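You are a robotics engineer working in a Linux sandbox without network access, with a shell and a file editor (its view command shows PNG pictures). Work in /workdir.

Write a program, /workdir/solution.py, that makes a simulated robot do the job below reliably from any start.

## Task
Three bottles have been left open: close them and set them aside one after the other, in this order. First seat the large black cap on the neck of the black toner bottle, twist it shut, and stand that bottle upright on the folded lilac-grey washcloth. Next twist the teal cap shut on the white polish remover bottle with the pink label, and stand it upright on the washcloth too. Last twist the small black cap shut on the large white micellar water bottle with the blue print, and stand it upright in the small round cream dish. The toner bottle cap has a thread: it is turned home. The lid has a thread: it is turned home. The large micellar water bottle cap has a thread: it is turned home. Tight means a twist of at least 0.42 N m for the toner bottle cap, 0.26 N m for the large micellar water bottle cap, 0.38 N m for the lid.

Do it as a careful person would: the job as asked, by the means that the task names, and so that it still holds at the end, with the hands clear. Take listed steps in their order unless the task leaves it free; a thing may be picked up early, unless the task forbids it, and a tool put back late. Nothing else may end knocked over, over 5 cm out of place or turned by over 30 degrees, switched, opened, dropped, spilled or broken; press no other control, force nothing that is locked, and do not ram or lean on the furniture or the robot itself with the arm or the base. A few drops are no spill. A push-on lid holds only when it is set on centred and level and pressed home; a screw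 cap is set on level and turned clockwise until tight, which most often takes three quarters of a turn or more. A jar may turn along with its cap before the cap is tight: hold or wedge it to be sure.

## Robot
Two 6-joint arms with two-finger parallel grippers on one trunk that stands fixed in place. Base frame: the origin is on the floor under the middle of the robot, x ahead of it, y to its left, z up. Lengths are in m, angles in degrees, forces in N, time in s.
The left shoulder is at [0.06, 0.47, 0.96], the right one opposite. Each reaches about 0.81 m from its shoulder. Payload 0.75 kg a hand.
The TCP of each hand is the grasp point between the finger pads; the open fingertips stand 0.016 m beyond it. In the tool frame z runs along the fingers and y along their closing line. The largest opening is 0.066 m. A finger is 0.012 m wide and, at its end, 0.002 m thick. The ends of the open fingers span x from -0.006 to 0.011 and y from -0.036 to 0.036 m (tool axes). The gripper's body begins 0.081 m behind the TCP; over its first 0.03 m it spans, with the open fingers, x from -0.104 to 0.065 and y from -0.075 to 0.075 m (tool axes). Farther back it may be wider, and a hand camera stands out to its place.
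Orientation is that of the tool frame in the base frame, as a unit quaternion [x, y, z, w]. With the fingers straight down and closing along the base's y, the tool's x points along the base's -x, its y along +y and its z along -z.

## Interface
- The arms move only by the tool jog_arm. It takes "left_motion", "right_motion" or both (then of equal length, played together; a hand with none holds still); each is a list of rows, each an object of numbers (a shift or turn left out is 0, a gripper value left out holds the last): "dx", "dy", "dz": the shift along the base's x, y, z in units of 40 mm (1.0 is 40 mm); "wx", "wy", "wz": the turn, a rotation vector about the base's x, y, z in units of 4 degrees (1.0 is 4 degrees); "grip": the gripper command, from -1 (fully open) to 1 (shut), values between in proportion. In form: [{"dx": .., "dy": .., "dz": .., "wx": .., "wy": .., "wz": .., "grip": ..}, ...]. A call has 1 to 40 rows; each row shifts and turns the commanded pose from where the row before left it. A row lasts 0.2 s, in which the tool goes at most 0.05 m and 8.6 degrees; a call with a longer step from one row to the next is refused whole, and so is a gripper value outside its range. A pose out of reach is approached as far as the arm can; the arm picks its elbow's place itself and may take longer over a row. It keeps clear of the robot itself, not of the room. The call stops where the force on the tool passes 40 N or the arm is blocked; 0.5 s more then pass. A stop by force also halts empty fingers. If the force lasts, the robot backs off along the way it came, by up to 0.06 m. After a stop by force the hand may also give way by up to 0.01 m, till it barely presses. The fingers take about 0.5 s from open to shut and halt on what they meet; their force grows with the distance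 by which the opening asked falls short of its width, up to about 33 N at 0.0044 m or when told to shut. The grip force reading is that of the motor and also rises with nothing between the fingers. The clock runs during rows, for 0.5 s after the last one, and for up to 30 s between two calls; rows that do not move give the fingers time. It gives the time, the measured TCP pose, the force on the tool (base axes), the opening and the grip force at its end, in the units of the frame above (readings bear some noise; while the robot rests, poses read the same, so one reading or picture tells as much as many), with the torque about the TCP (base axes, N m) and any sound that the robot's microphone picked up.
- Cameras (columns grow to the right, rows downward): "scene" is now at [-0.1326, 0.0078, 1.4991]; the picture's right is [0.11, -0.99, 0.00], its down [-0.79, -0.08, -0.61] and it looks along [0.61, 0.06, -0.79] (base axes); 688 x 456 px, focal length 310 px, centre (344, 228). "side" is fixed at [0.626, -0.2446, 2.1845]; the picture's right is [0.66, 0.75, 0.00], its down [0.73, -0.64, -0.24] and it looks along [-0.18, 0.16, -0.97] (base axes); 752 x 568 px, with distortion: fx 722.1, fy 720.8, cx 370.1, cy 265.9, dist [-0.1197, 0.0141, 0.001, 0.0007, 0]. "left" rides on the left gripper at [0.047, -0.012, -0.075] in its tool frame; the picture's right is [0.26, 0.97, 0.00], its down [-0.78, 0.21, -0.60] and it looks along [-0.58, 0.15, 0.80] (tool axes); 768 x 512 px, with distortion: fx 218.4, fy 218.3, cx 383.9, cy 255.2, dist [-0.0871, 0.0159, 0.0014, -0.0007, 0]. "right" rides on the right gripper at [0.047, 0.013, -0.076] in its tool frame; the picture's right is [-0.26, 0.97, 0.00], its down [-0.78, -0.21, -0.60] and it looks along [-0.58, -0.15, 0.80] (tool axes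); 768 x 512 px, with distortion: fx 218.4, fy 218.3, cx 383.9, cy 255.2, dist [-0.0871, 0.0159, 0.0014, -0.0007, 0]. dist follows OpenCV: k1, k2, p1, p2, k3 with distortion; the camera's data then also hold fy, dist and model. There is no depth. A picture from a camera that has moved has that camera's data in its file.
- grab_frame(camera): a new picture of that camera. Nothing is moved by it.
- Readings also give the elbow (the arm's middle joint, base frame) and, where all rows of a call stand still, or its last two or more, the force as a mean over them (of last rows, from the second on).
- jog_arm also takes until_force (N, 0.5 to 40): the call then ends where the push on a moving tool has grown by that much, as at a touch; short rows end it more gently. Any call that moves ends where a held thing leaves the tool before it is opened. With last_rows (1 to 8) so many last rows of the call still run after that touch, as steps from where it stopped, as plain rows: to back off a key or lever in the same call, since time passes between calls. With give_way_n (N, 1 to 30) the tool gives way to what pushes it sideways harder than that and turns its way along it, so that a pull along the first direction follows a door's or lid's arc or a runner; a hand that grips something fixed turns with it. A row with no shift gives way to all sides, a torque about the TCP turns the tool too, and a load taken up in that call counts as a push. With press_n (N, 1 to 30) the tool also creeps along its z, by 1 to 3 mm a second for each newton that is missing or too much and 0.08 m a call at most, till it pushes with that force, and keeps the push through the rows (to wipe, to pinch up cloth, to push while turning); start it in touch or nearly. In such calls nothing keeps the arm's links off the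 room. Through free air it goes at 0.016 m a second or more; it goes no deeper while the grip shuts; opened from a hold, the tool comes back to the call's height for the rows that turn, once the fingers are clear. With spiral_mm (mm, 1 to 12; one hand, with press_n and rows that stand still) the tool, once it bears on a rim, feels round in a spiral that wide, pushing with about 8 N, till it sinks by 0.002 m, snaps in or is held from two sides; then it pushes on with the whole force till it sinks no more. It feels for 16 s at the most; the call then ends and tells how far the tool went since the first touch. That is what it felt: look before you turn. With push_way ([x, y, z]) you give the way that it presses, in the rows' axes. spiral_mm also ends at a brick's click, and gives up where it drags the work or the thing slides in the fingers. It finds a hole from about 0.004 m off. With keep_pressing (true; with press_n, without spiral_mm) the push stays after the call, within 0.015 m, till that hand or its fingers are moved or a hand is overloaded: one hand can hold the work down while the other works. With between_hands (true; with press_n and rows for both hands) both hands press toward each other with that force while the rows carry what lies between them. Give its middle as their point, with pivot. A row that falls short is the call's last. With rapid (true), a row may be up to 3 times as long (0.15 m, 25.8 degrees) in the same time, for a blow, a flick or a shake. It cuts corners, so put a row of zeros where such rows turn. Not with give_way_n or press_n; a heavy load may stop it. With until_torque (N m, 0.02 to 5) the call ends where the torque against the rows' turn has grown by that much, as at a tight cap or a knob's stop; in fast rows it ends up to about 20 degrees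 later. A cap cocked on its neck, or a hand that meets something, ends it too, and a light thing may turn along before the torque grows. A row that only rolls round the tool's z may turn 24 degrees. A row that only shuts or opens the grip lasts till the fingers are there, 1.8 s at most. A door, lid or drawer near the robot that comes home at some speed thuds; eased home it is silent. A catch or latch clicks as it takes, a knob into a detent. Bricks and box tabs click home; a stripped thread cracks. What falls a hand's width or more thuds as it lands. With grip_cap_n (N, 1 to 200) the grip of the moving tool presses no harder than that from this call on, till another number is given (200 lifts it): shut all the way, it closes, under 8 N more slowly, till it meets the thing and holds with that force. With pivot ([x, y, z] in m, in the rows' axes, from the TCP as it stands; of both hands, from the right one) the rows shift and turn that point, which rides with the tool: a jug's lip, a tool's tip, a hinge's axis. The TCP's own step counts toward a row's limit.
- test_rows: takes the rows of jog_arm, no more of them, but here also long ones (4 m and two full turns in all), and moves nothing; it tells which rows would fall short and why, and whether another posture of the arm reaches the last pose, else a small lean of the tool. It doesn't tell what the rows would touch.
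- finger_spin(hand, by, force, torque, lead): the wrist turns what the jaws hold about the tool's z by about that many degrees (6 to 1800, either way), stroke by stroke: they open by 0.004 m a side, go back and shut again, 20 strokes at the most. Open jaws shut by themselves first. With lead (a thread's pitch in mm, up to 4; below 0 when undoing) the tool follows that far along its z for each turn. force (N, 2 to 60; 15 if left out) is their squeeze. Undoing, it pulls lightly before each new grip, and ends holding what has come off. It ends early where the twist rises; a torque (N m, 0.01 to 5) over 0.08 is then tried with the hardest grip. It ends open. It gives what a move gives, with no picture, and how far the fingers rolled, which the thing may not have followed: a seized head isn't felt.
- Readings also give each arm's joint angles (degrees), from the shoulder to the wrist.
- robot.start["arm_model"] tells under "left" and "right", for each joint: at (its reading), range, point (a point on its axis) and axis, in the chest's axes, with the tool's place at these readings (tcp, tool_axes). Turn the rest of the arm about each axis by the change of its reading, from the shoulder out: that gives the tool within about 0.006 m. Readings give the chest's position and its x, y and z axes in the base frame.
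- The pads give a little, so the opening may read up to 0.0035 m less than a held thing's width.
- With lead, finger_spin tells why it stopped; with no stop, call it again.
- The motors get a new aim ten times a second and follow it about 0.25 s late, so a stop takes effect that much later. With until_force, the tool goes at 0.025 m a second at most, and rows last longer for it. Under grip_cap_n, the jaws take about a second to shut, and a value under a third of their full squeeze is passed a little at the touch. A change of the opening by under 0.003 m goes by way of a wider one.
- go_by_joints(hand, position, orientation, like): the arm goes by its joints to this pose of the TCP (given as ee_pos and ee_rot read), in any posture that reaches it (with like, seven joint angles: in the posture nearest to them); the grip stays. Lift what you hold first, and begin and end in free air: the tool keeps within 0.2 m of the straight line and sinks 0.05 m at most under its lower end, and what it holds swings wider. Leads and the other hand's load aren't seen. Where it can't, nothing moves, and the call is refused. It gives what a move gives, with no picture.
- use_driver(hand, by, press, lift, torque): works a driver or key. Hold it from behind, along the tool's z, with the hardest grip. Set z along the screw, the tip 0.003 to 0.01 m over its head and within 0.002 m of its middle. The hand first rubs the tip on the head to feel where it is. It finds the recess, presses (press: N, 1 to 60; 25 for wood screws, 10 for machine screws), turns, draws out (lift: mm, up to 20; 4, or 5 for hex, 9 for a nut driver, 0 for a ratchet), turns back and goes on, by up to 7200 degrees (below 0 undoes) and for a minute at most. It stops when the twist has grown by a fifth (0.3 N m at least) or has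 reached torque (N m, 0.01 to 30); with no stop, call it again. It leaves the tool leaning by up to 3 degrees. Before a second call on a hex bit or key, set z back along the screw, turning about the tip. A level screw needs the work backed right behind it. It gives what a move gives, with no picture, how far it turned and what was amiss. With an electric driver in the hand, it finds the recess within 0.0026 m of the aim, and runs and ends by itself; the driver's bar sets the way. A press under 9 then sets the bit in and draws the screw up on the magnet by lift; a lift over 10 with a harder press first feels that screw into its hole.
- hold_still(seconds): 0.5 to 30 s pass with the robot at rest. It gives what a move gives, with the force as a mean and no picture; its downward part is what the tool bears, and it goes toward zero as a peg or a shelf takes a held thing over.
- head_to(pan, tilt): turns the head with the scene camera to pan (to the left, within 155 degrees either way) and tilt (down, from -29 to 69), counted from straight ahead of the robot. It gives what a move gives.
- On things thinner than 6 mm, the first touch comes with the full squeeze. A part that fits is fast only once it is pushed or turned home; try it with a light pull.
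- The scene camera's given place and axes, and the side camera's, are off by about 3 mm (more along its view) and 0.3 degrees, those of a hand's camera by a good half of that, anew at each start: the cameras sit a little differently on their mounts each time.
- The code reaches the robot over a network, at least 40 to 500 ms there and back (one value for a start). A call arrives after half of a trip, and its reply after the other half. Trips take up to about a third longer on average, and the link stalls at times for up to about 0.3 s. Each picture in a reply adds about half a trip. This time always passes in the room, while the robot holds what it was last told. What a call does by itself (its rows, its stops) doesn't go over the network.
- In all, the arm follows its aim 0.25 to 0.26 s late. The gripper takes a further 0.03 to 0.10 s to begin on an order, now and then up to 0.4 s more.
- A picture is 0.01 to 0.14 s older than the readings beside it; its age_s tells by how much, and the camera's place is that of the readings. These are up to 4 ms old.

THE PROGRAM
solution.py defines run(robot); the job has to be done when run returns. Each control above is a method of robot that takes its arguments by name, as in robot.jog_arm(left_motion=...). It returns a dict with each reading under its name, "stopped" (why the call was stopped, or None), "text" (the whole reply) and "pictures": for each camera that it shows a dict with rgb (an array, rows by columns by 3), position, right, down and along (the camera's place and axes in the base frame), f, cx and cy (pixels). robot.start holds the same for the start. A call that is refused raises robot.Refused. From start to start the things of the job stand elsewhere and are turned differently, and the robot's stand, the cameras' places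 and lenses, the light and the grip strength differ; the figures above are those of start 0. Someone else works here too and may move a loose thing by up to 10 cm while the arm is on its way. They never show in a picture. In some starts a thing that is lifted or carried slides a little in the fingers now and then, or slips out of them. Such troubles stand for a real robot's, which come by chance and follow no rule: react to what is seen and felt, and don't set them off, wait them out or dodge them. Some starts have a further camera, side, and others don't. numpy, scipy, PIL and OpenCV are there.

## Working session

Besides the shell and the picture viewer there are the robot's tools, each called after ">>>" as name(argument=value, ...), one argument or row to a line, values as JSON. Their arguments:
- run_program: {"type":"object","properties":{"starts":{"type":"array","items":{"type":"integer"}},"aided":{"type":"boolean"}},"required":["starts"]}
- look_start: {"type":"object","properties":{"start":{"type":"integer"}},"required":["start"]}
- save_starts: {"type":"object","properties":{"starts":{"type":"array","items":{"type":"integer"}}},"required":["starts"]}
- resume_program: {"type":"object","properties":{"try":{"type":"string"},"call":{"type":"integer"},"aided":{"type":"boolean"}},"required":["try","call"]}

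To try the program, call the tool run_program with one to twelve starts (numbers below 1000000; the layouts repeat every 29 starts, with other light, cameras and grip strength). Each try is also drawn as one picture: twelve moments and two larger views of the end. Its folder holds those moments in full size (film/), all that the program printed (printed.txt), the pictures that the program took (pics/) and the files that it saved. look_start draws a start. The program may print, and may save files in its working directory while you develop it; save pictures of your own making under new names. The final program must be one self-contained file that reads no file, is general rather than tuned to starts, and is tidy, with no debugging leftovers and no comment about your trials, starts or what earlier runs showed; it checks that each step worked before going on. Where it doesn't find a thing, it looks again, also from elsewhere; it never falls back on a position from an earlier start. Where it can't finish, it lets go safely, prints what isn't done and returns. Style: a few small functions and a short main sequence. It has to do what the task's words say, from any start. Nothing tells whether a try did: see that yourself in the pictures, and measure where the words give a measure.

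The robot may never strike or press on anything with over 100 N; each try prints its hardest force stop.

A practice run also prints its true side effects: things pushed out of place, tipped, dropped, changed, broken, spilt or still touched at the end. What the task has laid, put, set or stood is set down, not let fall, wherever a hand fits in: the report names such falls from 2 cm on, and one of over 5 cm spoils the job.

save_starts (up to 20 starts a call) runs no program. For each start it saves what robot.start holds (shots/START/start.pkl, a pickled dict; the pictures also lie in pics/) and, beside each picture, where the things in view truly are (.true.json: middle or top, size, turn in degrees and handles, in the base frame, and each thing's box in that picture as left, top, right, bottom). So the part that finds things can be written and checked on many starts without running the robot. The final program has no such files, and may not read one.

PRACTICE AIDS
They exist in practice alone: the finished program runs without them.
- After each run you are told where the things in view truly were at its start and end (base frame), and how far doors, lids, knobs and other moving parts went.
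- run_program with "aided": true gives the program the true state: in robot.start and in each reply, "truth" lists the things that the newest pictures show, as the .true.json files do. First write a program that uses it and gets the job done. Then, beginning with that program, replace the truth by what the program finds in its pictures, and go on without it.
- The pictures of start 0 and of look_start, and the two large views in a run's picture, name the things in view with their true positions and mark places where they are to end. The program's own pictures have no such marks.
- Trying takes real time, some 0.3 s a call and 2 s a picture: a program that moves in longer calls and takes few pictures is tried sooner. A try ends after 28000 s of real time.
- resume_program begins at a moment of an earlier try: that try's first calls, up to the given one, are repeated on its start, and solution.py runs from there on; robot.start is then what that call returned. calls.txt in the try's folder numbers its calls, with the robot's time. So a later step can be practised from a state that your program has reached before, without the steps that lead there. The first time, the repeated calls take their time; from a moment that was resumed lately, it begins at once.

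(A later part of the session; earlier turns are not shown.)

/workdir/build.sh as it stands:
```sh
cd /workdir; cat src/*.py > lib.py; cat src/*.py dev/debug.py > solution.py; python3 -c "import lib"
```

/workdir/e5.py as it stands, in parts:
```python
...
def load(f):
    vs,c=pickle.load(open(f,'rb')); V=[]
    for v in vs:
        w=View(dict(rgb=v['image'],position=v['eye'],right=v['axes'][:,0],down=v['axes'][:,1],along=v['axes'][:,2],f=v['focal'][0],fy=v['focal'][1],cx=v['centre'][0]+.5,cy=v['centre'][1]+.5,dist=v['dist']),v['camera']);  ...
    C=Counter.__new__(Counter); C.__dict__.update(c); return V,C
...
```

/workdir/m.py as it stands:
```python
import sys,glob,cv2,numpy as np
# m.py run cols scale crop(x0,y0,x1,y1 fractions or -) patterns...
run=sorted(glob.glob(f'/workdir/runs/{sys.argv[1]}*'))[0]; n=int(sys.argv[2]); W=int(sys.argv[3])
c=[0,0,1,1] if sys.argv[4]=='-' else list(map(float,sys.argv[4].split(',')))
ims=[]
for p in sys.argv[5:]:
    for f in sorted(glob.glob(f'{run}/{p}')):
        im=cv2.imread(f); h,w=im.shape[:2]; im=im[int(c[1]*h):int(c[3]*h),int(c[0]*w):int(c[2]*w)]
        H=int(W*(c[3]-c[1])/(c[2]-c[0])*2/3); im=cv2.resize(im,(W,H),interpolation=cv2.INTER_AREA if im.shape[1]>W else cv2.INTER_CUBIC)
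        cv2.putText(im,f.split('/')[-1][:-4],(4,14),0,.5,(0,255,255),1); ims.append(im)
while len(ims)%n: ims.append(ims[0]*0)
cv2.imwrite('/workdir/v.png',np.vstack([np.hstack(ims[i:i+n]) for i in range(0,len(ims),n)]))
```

>>> run_program(
  starts=[2000,2001,2002,2003,2004,2005,2006,2007,2008,2009,2010,2011],
)

```text
start 2000: the program ran to its end; ended at 498 s after 303 calls; force stops 0; side effects: none; picture: runs/034_start2000/film.png
truly, at the start (base frame, m): toner bottle middle [0.356, -0.197, 0.898], turned 52.0 degrees; washcloth middle [0.554, 0.141, 0.825], its own corners [[0.618, 0.286, 0.823], [0.403, 0.107, 0.823], [0.405, 0.1, 0.829], [0.62, 0.28, 0.829]], 53% lying open; polish remover bottle middle [0.43, -0.175, 0.886], turned -49.0 degrees; large micellar water bottle middle [0.48, -0.319, 0.887], turned -30.0 degrees; trinket dish middle [0.438, -0.03, 0.837], turned 36.0 degrees; lid middle [0.311, -0.071, 0.829], turned -135.0 degrees; toner bottle cap middle [0.269, -0.113, 0.84], turned -135.0 degrees; large micellar water bottle cap middle [0.361, -0.106, 0.829], turned -135.0 degrees; door knob middle [0.534, -0.626, 0.977], turned to -0.0 degrees (shut 0.0, open 50.0)
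truly, at the end (base frame, m): toner bottle middle [0.594, 0.17, 0.906], turned 88.0 degrees; washcloth middle [0.554, 0.141, 0.825], its own corners [[0.618, 0.286, 0.823], [0.404, 0.107, 0.823], [0.406, 0.101, 0.829], [0.62, 0.28, 0.829]], 52% lying open; polish remover bottle middle [0.528, 0.111, 0.895], turned -31.0 degrees; large micellar water bottle middle [0.436, -0.029, 0.892], turned 7.0 degrees; trinket dish middle [0.438, -0.03, 0.837], turned 36.0 degrees; toner bottle cap middle [0.593, 0.171, 0.99], turned 132.0 degrees; lid middle [0.529, 0.111, 0.956], turned 65.0 degrees; large micellar water bottle cap middle [0.436, -0.029, 0.954], turned 114.0 degrees; door knob middle [0.534, -0.626, 0.977], turned to -0.0 degrees (shut 0.0, open 50.0); fitness watch middle [0.657, 0.835, 0.829], turned -75.0 degrees
truly, parts that move: door knob turns from 0 (shut) to 50 (open) degrees: -0 at the start, -0 to -0 on the way, -0 at the end; cold tap turns from 0 (shut) to 120 (open) degrees: 0 at the start, 0 to 0 on the way, 0 at the end; hot tap turns from 0 (shut) to 120 (open) degrees: 0 at the start, 0 to 0 on the way, 0 at the end; floss box lid turns from 0 (shut) to 110 (open) degrees: -0 at the start, -0 to -0 on the way, -0 at the end

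start 2001: the program ran to its end; ended at 520 s after 298 calls; force stops 0; side effects: none; picture: runs/034_start2001/film.png
truly, at the start (base frame, m): toner bottle middle [0.4, -0.158, 0.898], turned 88.0 degrees; washcloth middle [0.589, 0.177, 0.825], its own corners [[0.654, 0.322, 0.823], [0.438, 0.142, 0.823], [0.441, 0.136, 0.829], [0.656, 0.316, 0.829]], 53% lying open; polish remover bottle middle [0.511, -0.196, 0.886], turned -155.0 degrees; large micellar water bottle middle [0.528, -0.327, 0.887], turned 59.0 degrees; trinket dish middle [0.45, -0.017, 0.837], turned -53.0 degrees; toner bottle cap middle [0.304, -0.078, 0.84], turned -135.0 degrees; lid middle [0.346, -0.035, 0.829], turned -135.0 degrees; large micellar water bottle cap middle [0.396, -0.071, 0.829], turned -135.0 degrees; door knob middle [0.57, -0.591, 0.977], turned to -0.0 degrees (shut 0.0, open 50.0)
truly, at the end (base frame, m): toner bottle middle [0.639, 0.209, 0.906], turned 121.0 degrees; washcloth middle [0.589, 0.177, 0.825], its own corners [[0.654, 0.322, 0.823], [0.438, 0.142, 0.823], [0.441, 0.136, 0.829], [0.656, 0.316, 0.829]], 53% lying open; polish remover bottle middle [0.586, 0.16, 0.895], turned -118.0 degrees; large micellar water bottle middle [0.448, -0.016, 0.892], turned 93.0 degrees; trinket dish middle [0.45, -0.017, 0.837], turned -53.0 degrees; toner bottle cap middle [0.639, 0.209, 0.99], turned 131.0 degrees; lid middle [0.585, 0.16, 0.956], turned -162.0 degrees; door knob middle [0.57, -0.591, 0.977], turned to -0.0 degrees (shut 0.0, open 50.0); large micellar water bottle cap middle [0.448, -0.016, 0.954], turned 104.0 degrees
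truly, parts that move: door knob turns from 0 (shut) to 50 (open) degrees: -0 at the start, -0 to -0 on the way, -0 at the end; cold tap turns from 0 (shut) to 120 (open) degrees: 0 at the start, 0 to 0 on the way, 0 at the end; hot tap turns from 0 (shut) to 120 (open) degrees: 0 at the start, 0 to 0 on the way, 0 at the end; floss box lid turns from 0 (shut) to 110 (open) degrees: -0 at the start, -0 to -0 on the way, -0 at the end; latch bolt slides from 0 (shut) to 13 (open) mm: -0 at the start, -0 to -0 on the way, -0 at the end

start 2002: the program ran to its end; ended at 514 s after 332 calls; force stops 0; side effects: none; picture: runs/034_start2002/film.png
truly, at the start (base frame, m): toner bottle middle [0.414, -0.221, 0.898], turned -47.0 degrees; washcloth middle [0.625, 0.141, 0.825], its own corners [[0.689, 0.287, 0.823], [0.474, 0.107, 0.823], [0.476, 0.101, 0.829], [0.691, 0.28, 0.829]], 53% lying open; polish remover bottle middle [0.584, -0.242, 0.886], turned 46.0 degrees; large micellar water bottle middle [0.544, -0.327, 0.887], turned -2.0 degrees; trinket dish middle [0.457, -0.003, 0.837], turned 96.0 degrees; toner bottle cap middle [0.339, -0.113, 0.84], turned -135.0 degrees; lid middle [0.382, -0.071, 0.829], turned -135.0 degrees; large micellar water bottle cap middle [0.431, -0.106, 0.829], turned -135.0 degrees; door knob middle [0.605, -0.626, 0.977], turned to -0.0 degrees (shut 0.0, open 50.0)
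truly, at the end (base frame, m): toner bottle middle [0.669, 0.172, 0.906], turned -6.0 degrees; washcloth middle [0.625, 0.141, 0.825], its own corners [[0.689, 0.287, 0.823], [0.474, 0.107, 0.823], [0.477, 0.101, 0.829], [0.691, 0.28, 0.829]], 52% lying open; polish remover bottle middle [0.609, 0.115, 0.895], turned 93.0 degrees; large micellar water bottle middle [0.457, -0.003, 0.892], turned 46.0 degrees; trinket dish middle [0.458, -0.004, 0.837], turned 96.0 degrees; toner bottle cap middle [0.669, 0.172, 0.99], turned 94.0 degrees; lid middle [0.61, 0.115, 0.956], turned 87.0 degrees; large micellar water bottle cap middle [0.457, -0.003, 0.954], turned -157.0 degrees
truly, parts that move: door knob turns from 0 (shut) to 50 (open) degrees: -0 at the start, -0 to -0 on the way, -0 at the end; cold tap turns from 0 (shut) to 120 (open) degrees: 0 at the start, 0 to 0 on the way, 0 at the end; hot tap turns from 0 (shut) to 120 (open) degrees: 0 at the start, 0 to 0 on the way, 0 at the end; floss box lid turns from 0 (shut) to 110 (open) degrees: -0 at the start, -0 to -0 on the way, -0 at the end

start 2003: the program ran to its end; ended at 520 s after 297 calls; force stops 0; side effects: none; picture: runs/034_start2003/film.png
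truly, at the start (base frame, m): toner bottle middle [0.332, -0.162, 0.898], turned -173.0 degrees; washcloth middle [0.554, 0.141, 0.825], its own corners [[0.618, 0.286, 0.823], [0.403, 0.107, 0.823], [0.405, 0.1, 0.829], [0.62, 0.28, 0.829]], 53% lying open; polish remover bottle middle [0.432, -0.186, 0.886], turned -140.0 degrees; large micellar water bottle middle [0.483, -0.322, 0.887], turned -123.0 degrees; trinket dish middle [0.385, -0.015, 0.837], turned 132.0 degrees; lid middle [0.311, -0.071, 0.829], turned -135.0 degrees; toner bottle cap middle [0.269, -0.113, 0.84], turned -135.0 degrees; large micellar water bottle cap middle [0.361, -0.106, 0.829], turned -135.0 degrees; door knob middle [0.534, -0.626, 0.977], turned to -0.0 degrees (shut 0.0, open 50.0)
truly, at the end (base frame, m): toner bottle middle [0.596, 0.171, 0.906], turned -139.0 degrees; washcloth middle [0.554, 0.141, 0.825], its own corners [[0.618, 0.286, 0.823], [0.403, 0.107, 0.823], [0.406, 0.101, 0.829], [0.62, 0.28, 0.829]], 52% lying open; polish remover bottle middle [0.537, 0.113, 0.895], turned -104.0 degrees; large micellar water bottle middle [0.386, -0.016, 0.892], turned -90.0 degrees; trinket dish middle [0.385, -0.015, 0.837], turned 132.0 degrees; toner bottle cap middle [0.596, 0.172, 0.99], turned 91.0 degrees; lid middle [0.537, 0.113, 0.956], turned 13.0 degrees; large micellar water bottle cap middle [0.386, -0.016, 0.954], turned 113.0 degrees; door knob middle [0.534, -0.626, 0.977], turned to -0.0 degrees (shut 0.0, open 50.0); fitness watch middle [0.657, 0.835, 0.829], turned -75.0 degrees
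truly, parts that move: door knob turns from 0 (shut) to 50 (open) degrees: -0 at the start, -0 to -0 on the way, -0 at the end; cold tap turns from 0 (shut) to 120 (open) degrees: 0 at the start, 0 to 0 on the way, 0 at the end; hot tap turns from 0 (shut) to 120 (open) degrees: 0 at the start, 0 to 0 on the way, 0 at the end; floss box lid turns from 0 (shut) to 110 (open) degrees: -0 at the start, -0 to -0 on the way, -0 at the end

start 2004: the program ran to its end; ended at 684 s after 345 calls; force stops 0; side effects: none; picture: runs/034_start2004/film.png
truly, at the start (base frame, m): toner bottle middle [0.351, -0.132, 0.898], turned -162.0 degrees; washcloth middle [0.589, 0.177, 0.825], its own corners [[0.654, 0.322, 0.823], [0.438, 0.142, 0.823], [0.441, 0.136, 0.829], [0.656, 0.316, 0.829]], 53% lying open; polish remover bottle middle [0.485, -0.14, 0.886], turned -108.0 degrees; large micellar water bottle middle [0.527, -0.291, 0.887], turned -171.0 degrees; trinket dish middle [0.435, 0.022, 0.837], turned -84.0 degrees; lid middle [0.346, -0.035, 0.829], turned -135.0 degrees; toner bottle cap middle [0.304, -0.078, 0.84], turned -135.0 degrees; large micellar water bottle cap middle [0.396, -0.071, 0.829], turned -135.0 degrees; door knob middle [0.57, -0.591, 0.977], turned to -0.0 degrees (shut 0.0, open 50.0)
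truly, at the end (base frame, m): toner bottle middle [0.624, 0.203, 0.906], turned -129.0 degrees; washcloth middle [0.59, 0.177, 0.825], its own corners [[0.654, 0.322, 0.823], [0.439, 0.142, 0.823], [0.441, 0.136, 0.829], [0.656, 0.316, 0.829]], 52% lying open; polish remover bottle middle [0.562, 0.15, 0.895], turned -73.0 degrees; large micellar water bottle middle [0.435, 0.018, 0.892], turned -137.0 degrees; trinket dish middle [0.435, 0.022, 0.837], turned -84.0 degrees; toner bottle cap middle [0.624, 0.203, 0.99], turned 108.0 degrees; lid middle [0.562, 0.15, 0.956], turned 11.0 degrees; door knob middle [0.57, -0.591, 0.977], turned to -0.0 degrees (shut 0.0, open 50.0); large micellar water bottle cap middle [0.435, 0.018, 0.954], turned 116.0 degrees
truly, parts that move: door knob turns from 0 (shut) to 50 (open) degrees: -0 at the start, -0 to -0 on the way, -0 at the end; cold tap turns from 0 (shut) to 120 (open) degrees: 0 at the start, 0 to 0 on the way, 0 at the end; hot tap turns from 0 (shut) to 120 (open) degrees: 0 at the start, 0 to 0 on the way, 0 at the end; floss box lid turns from 0 (shut) to 110 (open) degrees: -0 at the start, -0 to -0 on the way, -0 at the end
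Trouble: not found: micellar water bottle

start 2005: the program ran to its end; ended at 796 s after 385 calls; force stops 0; side effects: none; picture: runs/034_start2005/film.png
truly, at the start (base frame, m): toner bottle middle [0.317, -0.163, 0.898], turned 54.0 degrees; washcloth middle [0.554, 0.141, 0.825], its own corners [[0.618, 0.286, 0.823], [0.403, 0.107, 0.823], [0.405, 0.1, 0.829], [0.62, 0.28, 0.829]], 53% lying open; polish remover bottle middle [0.461, -0.198, 0.886], turned 0.0 degrees; large micellar water bottle middle [0.501, -0.285, 0.887], turned -134.0 degrees; trinket dish middle [0.388, -0.001, 0.837], turned 81.0 degrees; lid middle [0.311, -0.071, 0.829], turned -135.0 degrees; toner bottle cap middle [0.269, -0.113, 0.84], turned -135.0 degrees; large micellar water bottle cap middle [0.361, -0.106, 0.829], turned -135.0 degrees; door knob middle [0.534, -0.626, 0.977], turned to -0.0 degrees (shut 0.0, open 50.0)
truly, at the end (base frame, m): toner bottle middle [0.589, 0.188, 0.906], turned 77.0 degrees; washcloth middle [0.554, 0.141, 0.825], its own corners [[0.618, 0.286, 0.823], [0.403, 0.107, 0.823], [0.406, 0.101, 0.829], [0.62, 0.28, 0.829]], 53% lying open; polish remover bottle middle [0.526, 0.13, 0.895], turned 14.0 degrees; large micellar water bottle middle [0.39, -0.001, 0.892], turned -81.0 degrees; trinket dish middle [0.388, -0.001, 0.837], turned 81.0 degrees; toner bottle cap middle [0.589, 0.19, 0.99], turned 96.0 degrees; lid middle [0.526, 0.129, 0.956], turned 179.0 degrees; large micellar water bottle cap middle [0.39, -0.001, 0.954], turned -136.0 degrees; door knob middle [0.534, -0.626, 0.977], turned to -0.0 degrees (shut 0.0, open 50.0); fitness watch middle [0.657, 0.835, 0.829], turned -75.0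 degrees
truly, parts that move: door knob turns from 0 (shut) to 50 (open) degrees: -0 at the start, -0 to -0 on the way, -0 at the end; cold tap turns from 0 (shut) to 120 (open) degrees: 0 at the start, 0 to 0 on the way, 0 at the end; hot tap turns from 0 (shut) to 120 (open) degrees: 0 at the start, 0 to 0 on the way, 0 at the end; floss box lid turns from 0 (shut) to 110 (open) degrees: -0 at the start, -0 to -0 on the way, -0 at the end
Trouble: the large black cap has slipped

start 2006: the program ran to its end; ended at 533 s after 329 calls; force stops 0; side effects: none; picture: runs/034_start2006/film.png
truly, at the start (base frame, m): toner bottle middle [0.389, -0.182, 0.898], turned 45.0 degrees; washcloth middle [0.625, 0.141, 0.825], its own corners [[0.689, 0.286, 0.823], [0.474, 0.107, 0.823], [0.476, 0.1, 0.829], [0.691, 0.28, 0.829]], 53% lying open; polish remover bottle middle [0.505, -0.137, 0.886], turned 150.0 degrees; large micellar water bottle middle [0.491, -0.286, 0.887], turned 157.0 degrees; trinket dish middle [0.469, -0.018, 0.837], turned -7.0 degrees; toner bottle cap middle [0.339, -0.113, 0.84], turned -135.0 degrees; lid middle [0.382, -0.071, 0.829], turned -135.0 degrees; large micellar water bottle cap middle [0.431, -0.106, 0.829], turned -135.0 degrees
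truly, at the end (base frame, m): toner bottle middle [0.669, 0.179, 0.906], turned 83.0 degrees; washcloth middle [0.625, 0.141, 0.825], its own corners [[0.689, 0.286, 0.823], [0.474, 0.107, 0.823], [0.477, 0.101, 0.829], [0.691, 0.28, 0.829]], 53% lying open; polish remover bottle middle [0.608, 0.132, 0.895], turned 178.0 degrees; large micellar water bottle middle [0.468, -0.019, 0.892], turned -164.0 degrees; trinket dish middle [0.469, -0.018, 0.837], turned -7.0 degrees; toner bottle cap middle [0.669, 0.179, 0.99], turned 110.0 degrees; lid middle [0.607, 0.133, 0.956], turned -146.0 degrees; large micellar water bottle cap middle [0.468, -0.019, 0.954], turned -157.0 degrees
truly, parts that move: door knob turns from 0 (shut) to 50 (open) degrees: -0 at the start, -0 to -0 on the way, -0 at the end; cold tap turns from 0 (shut) to 120 (open) degrees: 0 at the start, 0 to 0 on the way, 0 at the end; hot tap turns from 0 (shut) to 120 (open) degrees: 0 at the start, 0 to 0 on the way, 0 at the end; floss box lid turns from 0 (shut) to 110 (open) degrees: -0 at the start, -0 to -0 on the way, -0 at the end; latch bolt slides from 0 (shut) to 13 (open) mm: -0 at the start, -0 to -0 on the way, -0 at the end
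Trouble: the left hand has no firm hold of the toner bottle

start 2007: the program ran to its end; ended at 557 s after 321 calls; force stops 0; side effects: none; picture: runs/034_start2007/film.png
truly, at the start (base frame, m): toner bottle middle [0.372, -0.168, 0.898], turned 67.0 degrees; washcloth middle [0.589, 0.177, 0.825], its own corners [[0.654, 0.322, 0.823], [0.438, 0.142, 0.823], [0.441, 0.136, 0.829], [0.656, 0.316, 0.829]], 53% lying open; polish remover bottle middle [0.506, -0.206, 0.886], turned -23.0 degrees; large micellar water bottle middle [0.542, -0.317, 0.887], turned -107.0 degrees; trinket dish middle [0.458, -0.018, 0.837], turned 37.0 degrees; toner bottle cap middle [0.304, -0.078, 0.84], turned -135.0 degrees; lid middle [0.346, -0.035, 0.829], turned -135.0 degrees; large micellar water bottle cap middle [0.396, -0.071, 0.829], turned -135.0 degrees; door knob middle [0.57, -0.591, 0.977], turned to -0.0 degrees (shut 0.0, open 50.0)
truly, at the end (base frame, m): toner bottle middle [0.631, 0.206, 0.906], turned 106.0 degrees; washcloth middle [0.589, 0.177, 0.825], its own corners [[0.654, 0.322, 0.823], [0.439, 0.142, 0.823], [0.441, 0.136, 0.829], [0.656, 0.316, 0.829]], 52% lying open; polish remover bottle middle [0.569, 0.15, 0.895], turned 19.0 degrees; large micellar water bottle middle [0.461, -0.021, 0.892], turned -69.0 degrees; trinket dish middle [0.458, -0.018, 0.837], turned 37.0 degrees; toner bottle cap middle [0.631, 0.207, 0.99], turned 124.0 degrees; lid middle [0.568, 0.149, 0.956], turned -155.0 degrees; door knob middle [0.57, -0.591, 0.977], turned to -0.0 degrees (shut 0.0, open 50.0); large micellar water bottle cap middle [0.461, -0.021, 0.954], turned 114.0 degrees
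truly, parts that move: door knob turns from 0 (shut) to 50 (open) degrees: -0 at the start, -0 to -0 on the way, -0 at the end; cold tap turns from 0 (shut) to 120 (open) degrees: 0 at the start, 0 to 0 on the way, 0 at the end; hot tap turns from 0 (shut) to 120 (open) degrees: 0 at the start, 0 to 0 on the way, 0 at the end; floss box lid turns from 0 (shut) to 110 (open) degrees: -0 at the start, -0 to -0 on the way, -0 at the end

start 2008: the program ran to its end; ended at 608 s after 359 calls; force stops 0; side effects: none; picture: runs/034_start2008/film.png
truly, at the start (base frame, m): toner bottle middle [0.317, -0.17, 0.898], turned -88.0 degrees; washcloth middle [0.554, 0.141, 0.825], its own corners [[0.618, 0.287, 0.823], [0.403, 0.107, 0.823], [0.405, 0.101, 0.829], [0.62, 0.28, 0.829]], 53% lying open; polish remover bottle middle [0.448, -0.25, 0.886], turned 40.0 degrees; large micellar water bottle middle [0.473, -0.334, 0.887], turned -110.0 degrees; trinket dish middle [0.415, -0.047, 0.837], turned -61.0 degrees; lid middle [0.311, -0.071, 0.829], turned -135.0 degrees; toner bottle cap middle [0.269, -0.113, 0.84], turned -135.0 degrees; large micellar water bottle cap middle [0.361, -0.106, 0.829], turned -135.0 degrees
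truly, at the end (base frame, m): toner bottle middle [0.593, 0.175, 0.906], turned -49.0 degrees; washcloth middle [0.554, 0.141, 0.825], its own corners [[0.618, 0.287, 0.823], [0.403, 0.107, 0.823], [0.406, 0.101, 0.829], [0.62, 0.28, 0.829]], 52% lying open; polish remover bottle middle [0.531, 0.113, 0.895], turned 54.0 degrees; large micellar water bottle middle [0.395, -0.023, 0.892], turned -74.0 degrees; trinket dish middle [0.389, -0.022, 0.837], turned -60.0 degrees; toner bottle cap middle [0.593, 0.174, 0.99], turned 111.0 degrees; lid middle [0.53, 0.113, 0.956], turned 10.0 degrees; large micellar water bottle cap middle [0.395, -0.023, 0.954], turned 111.0 degrees; door knob middle [0.534, -0.626, 0.977], turned to -0.0 degrees (shut 0.0, open 50.0); fitness watch middle [0.657, 0.835, 0.829], turned -75.0 degrees
truly, parts that move: door knob turns from 0 (shut) to 50 (open) degrees: -0 at the start, -0 to -0 on the way, -0 at the end; cold tap turns from 0 (shut) to 120 (open) degrees: 0 at the start, 0 to 0 on the way, 0 at the end; hot tap turns from 0 (shut) to 120 (open) degrees: 0 at the start, 0 to 0 on the way, 0 at the end; floss box lid turns from 0 (shut) to 110 (open) degrees: -0 at the start, -0 to -0 on the way, -0 at the end; latch bolt slides from 0 (shut) to 13 (open) mm: -0 at the start, -0 to -0 on the way, -0 at the end
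Trouble: the dish has been moved

start 2009: the program ran to its end; ended at 553 s after 331 calls; force stops 0; side effects: none; picture: runs/034_start2009/film.png
truly, at the start (base frame, m): toner bottle middle [0.395, -0.177, 0.898], turned 46.0 degrees; washcloth middle [0.589, 0.177, 0.825], its own corners [[0.654, 0.322, 0.823], [0.438, 0.142, 0.823], [0.441, 0.136, 0.829], [0.656, 0.316, 0.829]], 53% lying open; polish remover bottle middle [0.505, -0.167, 0.886], turned -95.0 degrees; large micellar water bottle middle [0.482, -0.274, 0.887], turned 37.0 degrees; trinket dish middle [0.473, -0.012, 0.837], turned 143.0 degrees; lid middle [0.346, -0.035, 0.829], turned -135.0 degrees; toner bottle cap middle [0.304, -0.078, 0.84], turned -135.0 degrees; large micellar water bottle cap middle [0.396, -0.071, 0.829], turned -135.0 degrees; door knob middle [0.57, -0.591, 0.977], turned to -0.0 degrees (shut 0.0, open 50.0)
truly, at the end (base frame, m): toner bottle middle [0.63, 0.204, 0.906], turned 82.0 degrees; washcloth middle [0.589, 0.177, 0.825], its own corners [[0.654, 0.322, 0.823], [0.439, 0.142, 0.823], [0.441, 0.136, 0.829], [0.656, 0.316, 0.829]], 52% lying open; polish remover bottle middle [0.566, 0.154, 0.895], turned -62.0 degrees; large micellar water bottle middle [0.474, -0.011, 0.892], turned 60.0 degrees; trinket dish middle [0.473, -0.012, 0.837], turned 143.0 degrees; toner bottle cap middle [0.63, 0.205, 0.99], turned 133.0 degrees; lid middle [0.565, 0.154, 0.956], turned 82.0 degrees; door knob middle [0.57, -0.591, 0.977], turned to -0.0 degrees (shut 0.0, open 50.0); large micellar water bottle cap middle [0.474, -0.011, 0.954], turned 86.0 degrees
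truly, parts that move: door knob turns from 0 (shut) to 50 (open) degrees: -0 at the start, -0 to -0 on the way, -0 at the end; cold tap turns from 0 (shut) to 120 (open) degrees: 0 at the start, 0 to 0 on the way, 0 at the end; hot tap turns from 0 (shut) to 120 (open) degrees: 0 at the start, 0 to 0 on the way, 0 at the end; floss box lid turns from 0 (shut) to 110 (open) degrees: -0 at the start, -0 to -0 on the way, -0 at the end; latch bolt slides from 0 (shut) to 13 (open) mm: -0 at the start, -0 to -0 on the way, -0 at the end

start 2010: the program ran to its end; ended at 528 s after 311 calls; force stops 0; side effects: none; picture: runs/034_start2010/film.png
truly, at the start (base frame, m): toner bottle middle [0.386, -0.181, 0.898], turned 59.0 degrees; washcloth middle [0.589, 0.177, 0.825], its own corners [[0.654, 0.322, 0.823], [0.438, 0.142, 0.823], [0.441, 0.136, 0.829], [0.656, 0.316, 0.829]], 53% lying open; polish remover bottle middle [0.479, -0.222, 0.886], turned 139.0 degrees; large micellar water bottle middle [0.521, -0.292, 0.887], turned -108.0 degrees; trinket dish middle [0.465, -0.008, 0.837], turned 164.0 degrees; toner bottle cap middle [0.304, -0.078, 0.84], turned -135.0 degrees; large micellar water bottle cap middle [0.396, -0.071, 0.829], turned -135.0 degrees; lid middle [0.346, -0.035, 0.829], turned -135.0 degrees; door knob middle [0.57, -0.591, 0.977], turned to -0.0 degrees (shut 0.0, open 50.0)
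truly, at the end (base frame, m): toner bottle middle [0.629, 0.209, 0.906], turned 95.0 degrees; washcloth middle [0.59, 0.177, 0.825], its own corners [[0.654, 0.322, 0.823], [0.439, 0.142, 0.823], [0.441, 0.136, 0.829], [0.656, 0.316, 0.829]], 52% lying open; polish remover bottle middle [0.564, 0.151, 0.895], turned -131.0 degrees; large micellar water bottle middle [0.465, -0.008, 0.892], turned -73.0 degrees; trinket dish middle [0.465, -0.008, 0.837], turned 164.0 degrees; toner bottle cap middle [0.629, 0.21, 0.99], turned 135.0 degrees; lid middle [0.564, 0.151, 0.956], turned 88.0 degrees; door knob middle [0.57, -0.591, 0.977], turned to -0.0 degrees (shut 0.0, open 50.0); large micellar water bottle cap middle [0.465, -0.008, 0.954], turned 115.0 degrees
truly, parts that move: door knob turns from 0 (shut) to 50 (open) degrees: -0 at the start, -0 to -0 on the way, -0 at the end; cold tap turns from 0 (shut) to 120 (open) degrees: 0 at the start, 0 to 0 on the way, 0 at the end; hot tap turns from 0 (shut) to 120 (open) degrees: 0 at the start, 0 to 0 on the way, 0 at the end; floss box lid turns from 0 (shut) to 110 (open) degrees: -0 at the start, -0 to -0 on the way, -0 at the end

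start 2011: the program ran to its end; ended at 493 s after 287 calls; force stops 0; side effects: none; picture: runs/034_start2011/film.png
truly, at the start (base frame, m): toner bottle middle [0.336, -0.187, 0.898], turned -135.0 degrees; washcloth middle [0.554, 0.141, 0.825], its own corners [[0.618, 0.287, 0.823], [0.403, 0.107, 0.823], [0.405, 0.101, 0.829], [0.62, 0.28, 0.829]], 53% lying open; polish remover bottle middle [0.462, -0.245, 0.886], turned 59.0 degrees; large micellar water bottle middle [0.503, -0.349, 0.887], turned 140.0 degrees; trinket dish middle [0.396, -0.02, 0.837], turned -48.0 degrees; toner bottle cap middle [0.269, -0.113, 0.84], turned -135.0 degrees; large micellar water bottle cap middle [0.361, -0.106, 0.829], turned -135.0 degrees; lid middle [0.311, -0.071, 0.829], turned -135.0 degrees; door knob middle [0.534, -0.626, 0.977], turned to -0.0 degrees (shut 0.0, open 50.0)
truly, at the end (base frame, m): toner bottle middle [0.599, 0.179, 0.906], turned -100.0 degrees; washcloth middle [0.554, 0.141, 0.825], its own corners [[0.618, 0.287, 0.823], [0.404, 0.107, 0.823], [0.406, 0.101, 0.829], [0.62, 0.28, 0.829]], 52% lying open; polish remover bottle middle [0.538, 0.121, 0.895], turned 106.0 degrees; large micellar water bottle middle [0.395, -0.023, 0.892], turned 178.0 degrees; trinket dish middle [0.396, -0.02, 0.837], turned -48.0 degrees; toner bottle cap middle [0.599, 0.18, 0.99], turned 105.0 degrees; lid middle [0.538, 0.121, 0.956], turned -154.0 degrees; large micellar water bottle cap middle [0.395, -0.023, 0.954], turned 89.0 degrees; door knob middle [0.534, -0.626, 0.977], turned to -0.0 degrees (shut 0.0, open 50.0); fitness watch middle [0.657, 0.835, 0.829], turned -75.0 degrees
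truly, parts that move: door knob turns from 0 (shut) to 50 (open) degrees: -0 at the start, -0 to -0 on the way, -0 at the end; cold tap turns from 0 (shut) to 120 (open) degrees: 0 at the start, 0 to 0 on the way, 0 at the end; hot tap turns from 0 (shut) to 120 (open) degrees: 0 at the start, 0 to 0 on the way, 0 at the end; floss box lid turns from 0 (shut) to 110 (open) degrees: -0 at the start, -0 to -0 on the way, -0 at the end
```

```bash
cd /workdir; ls runs/034_start2008; ls runs/034_start2008/pics | grep png | tr '\n' ' ' | sed 's/.png//g; s/_scene/s/g; s/_right/r/g; s/_left/l/g'; echo; sed -n '255,262p' runs/034_start2008/calls.txt | cut -c1-200
```

```text
calls.txt
film
film.png
pics
printed.txt
solution.py
000l 000r 000s 000_side 006s 010s 013r 015r 018r 021r 023r 030r 041r 044l 045s 047l 050l 054l 063r 065r 086s 087s 089s 090s 092s 093s 095s 096s 098s 099s 101s 102s 103s 114s 116r 118r 120r 123r 125r 129r 136r 138r 140r 142r 149r 152r 154r 155s 161s 163r 165r 167r 170r 172r 175r 183r 185r 192r 195r 197r 200r 209r 211l 213l 215l 219l 228r 230r 249s 250s 252s 253s 255s 256s 258s 259s 261s 262s 264s 265s 266s 277s 279r 281r 283r 285r 287r 293r 300r 302r 304r 306r 315r 317r 319r 320r 332r 334l 336l 338l 341l 347r 349r 366s 368s 370s 372s 373s 385s 387r 389r 391r 
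255 435.2 s jog_arm
256 435.3 s grab_frame
257 436.9 s jog_arm
258 437.0 s grab_frame
259 438.2 s jog_arm
260 439.1 s jog_arm
261 439.9 s jog_arm
262 440.7 s jog_arm
```

View /workdir/runs/034_start2008/film.png

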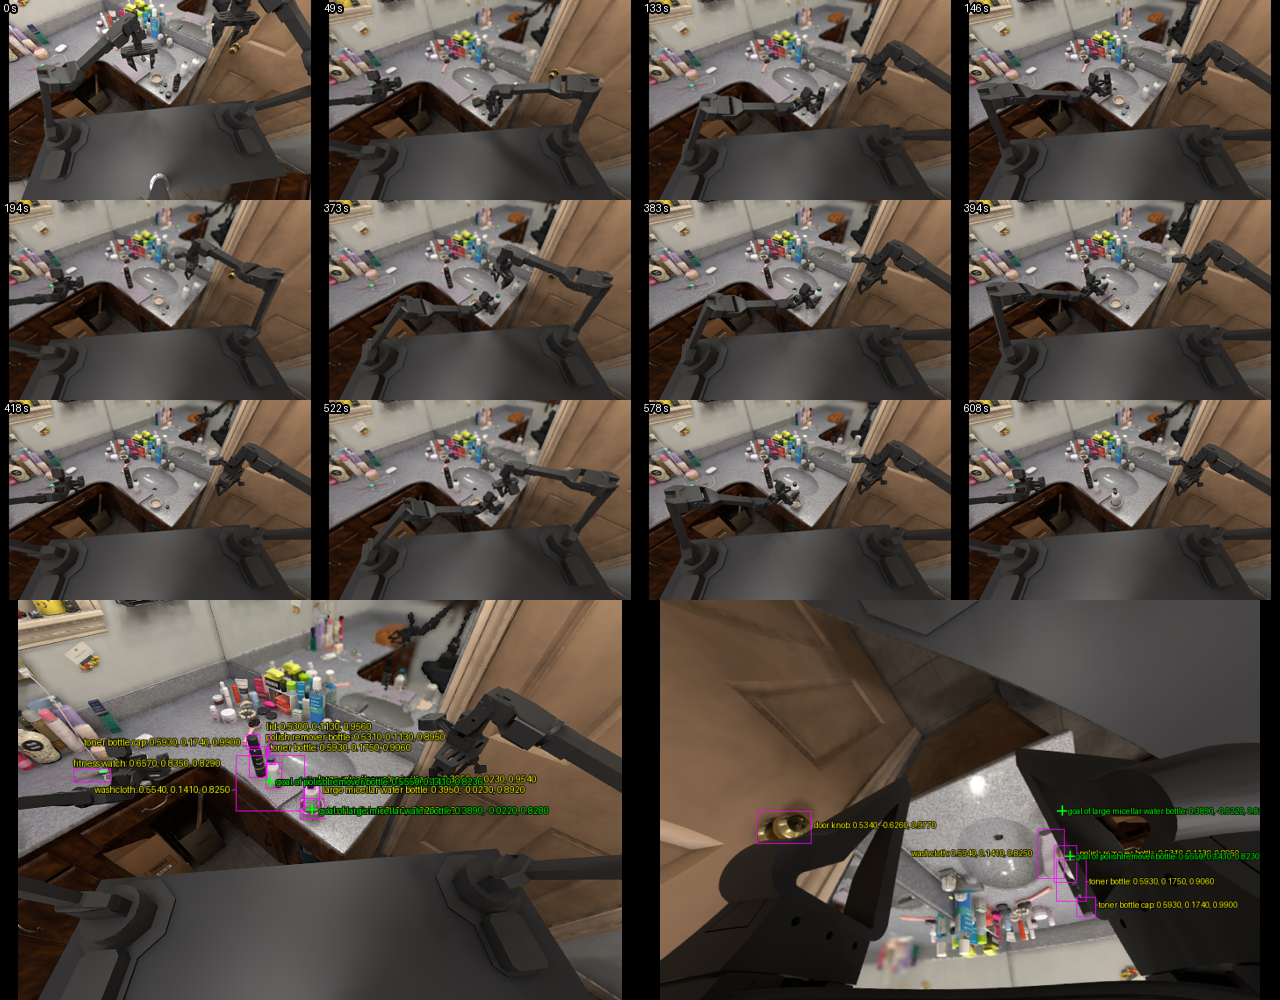

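```bash
cd /workdir && python3 m.py 034_start2008 3 480 0.15,0.05,0.85,0.75 'pics/114_*.png' 'pics/125_*.png' 'pics/136_*.png' 'pics/138_*.png' 'pics/140_*.png' 'pics/142_*.png' 'pics/149_*.png' 'pics/154_*.png' 'pics/155_*.png'
```

```text
(no output)
```

View /workdir/v.png

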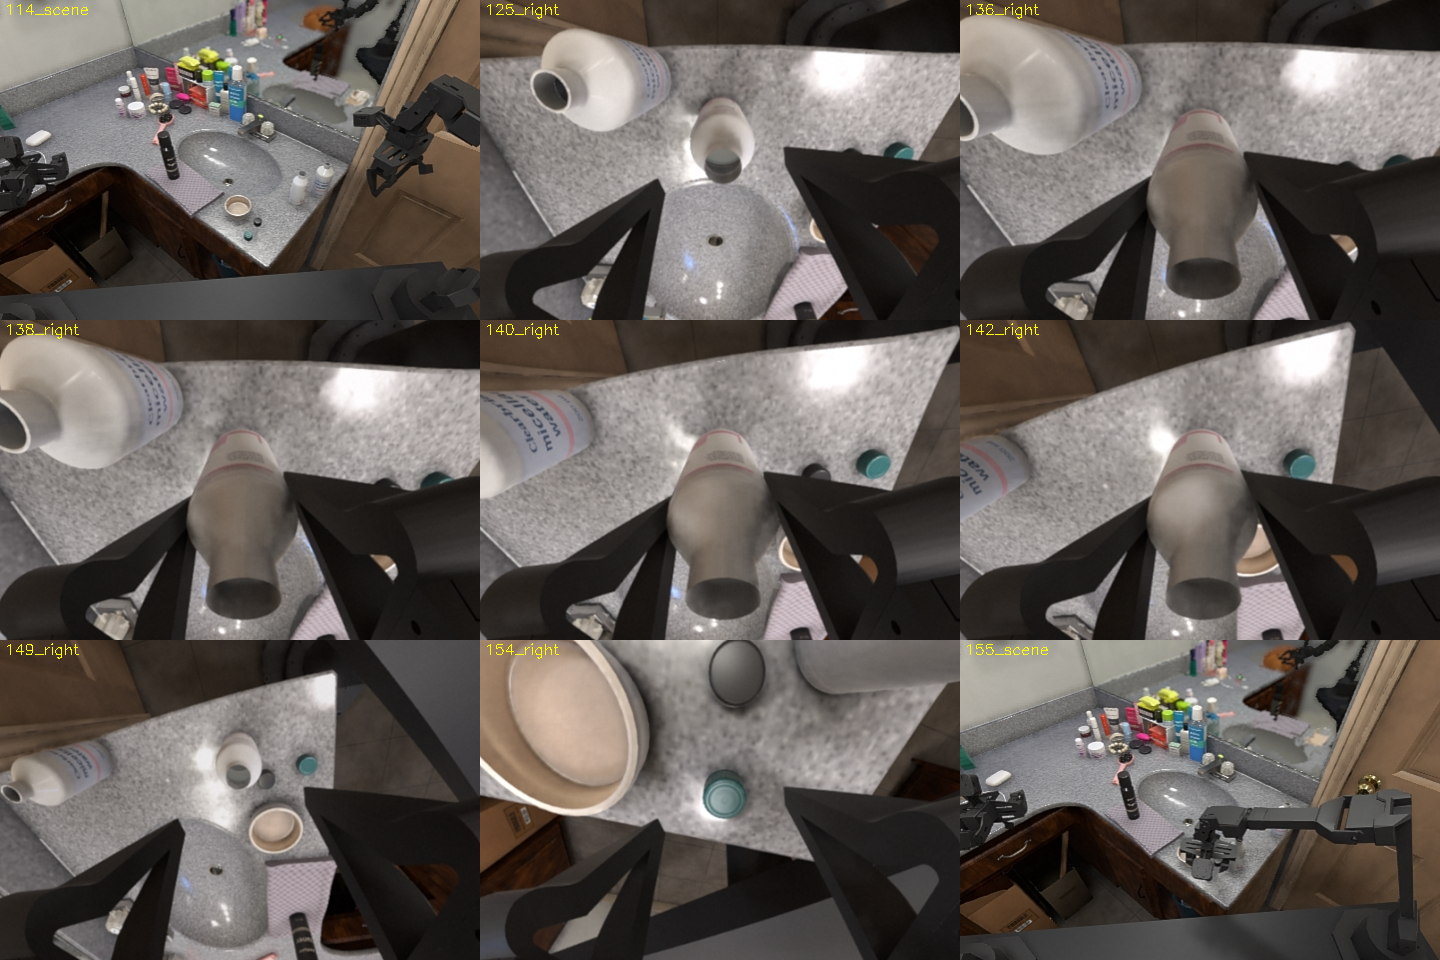

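```bash
cd /workdir && python3 m.py 034_start2008 2 600 0.15,0.05,0.85,0.75 'pics/149_*.png' 'pics/152_*.png'; python3 -c "
import json
for n in (149,152,154): print(n,json.load(open(f'runs/034_start2008/pics/{n}_right.json'))['position'])"; for s in 2004 2005 2006; do ls runs/034_start$s/pics | grep png | tr '\n' ' ' | sed 's/.png//g; s/_scene/s/g; s/_right/r/g; s/_left/l/g' | cut -c1-420; echo; done
```

```text
149 [0.3086, -0.1876, 1.1168]
152 [0.3552, -0.0973, 1.114]
154 [0.3562, -0.0979, 0.9464]
000l 000r 000s 000_side 006s 010s 013r 016r 018r 021r 023r 026r 030s 033r 035r 038r 041r 043r 045r 053r 056r 058r 060r 068r 070r 073r 078r 088r 091l 093l 096l 097l 104r 106r 126s 128s 130s 132s 134s 136s 138s 139s 150s 152r 154r 156r 159r 161r 165r 173r 175r 177r 179r 187r 189r 191r 194r 201r 204l 206l 208l 209l 218r 220r 241s 243s 245s 247s 249s 251s 252s 263s 265r 267r 269r 271r 273r 279r 286r 288r 290r 292r 301r 3

000l 000r 000s 000_side 006s 010s 013r 016r 018r 021r 023r 027r 036r 038r 041r 049r 052r 054r 058r 070r 073l 076l 078l 079l 090r 092r 102r 105r 107r 109r 118s 120r 122r 125r 127r 129r 130r 138r 141l 142s 144l 146l 149l 158r 160r 182s 184s 186s 188s 190s 192s 194s 195s 207s 209r 211r 213r 216r 218r 223r 230r 233r 235r 237r 243r 246r 248r 251r 262r 264l 266l 268l 269l 278r 280r 296s 298s 300s 302s 304s 306s 307s 319s 3

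000l 000r 000s 000_side 006s 010s 013r 015r 018r 021r 023r 024r 033r 036l 039l 041l 045l 055r 057r 076s 077s 079s 081s 083s 085s 099s 101r 103r 106r 109l 112l 114l 117l 125s 127s 129s 131s 133s 135s 136s 147s 149r 151r 153r 156r 158r 160r 169r 171r 173r 175r 183r 185r 187r 190r 198r 201l 203l 205l 208l 217r 219r 235s 237s 239s 241s 243s 245s 246s 259s 261r 263r 265r 267r 269r 271r 278r 280r 282r 284r 291r 293r 295r 2
```

View /workdir/v.png

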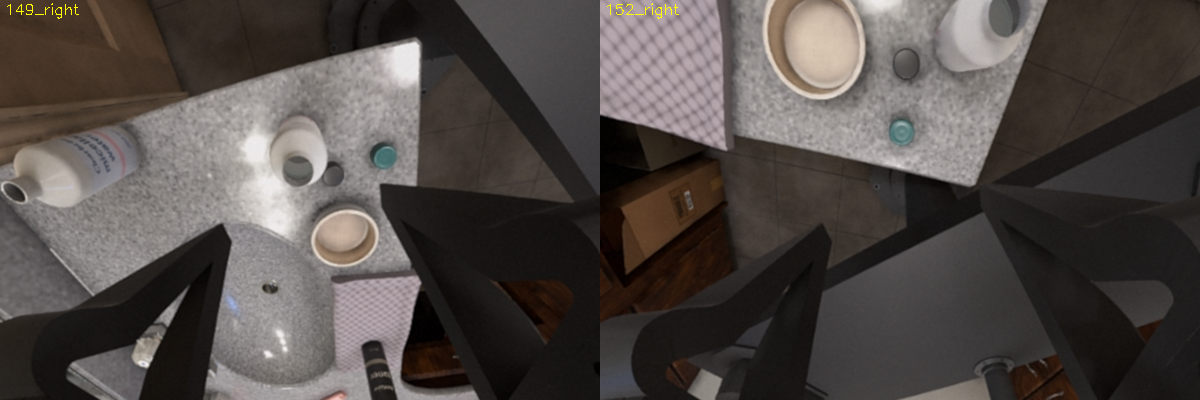

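```bash
cd /workdir && cp solution.py final_034.py && cp -r src src_034 && sh build.sh
```

```text
(no output)
```

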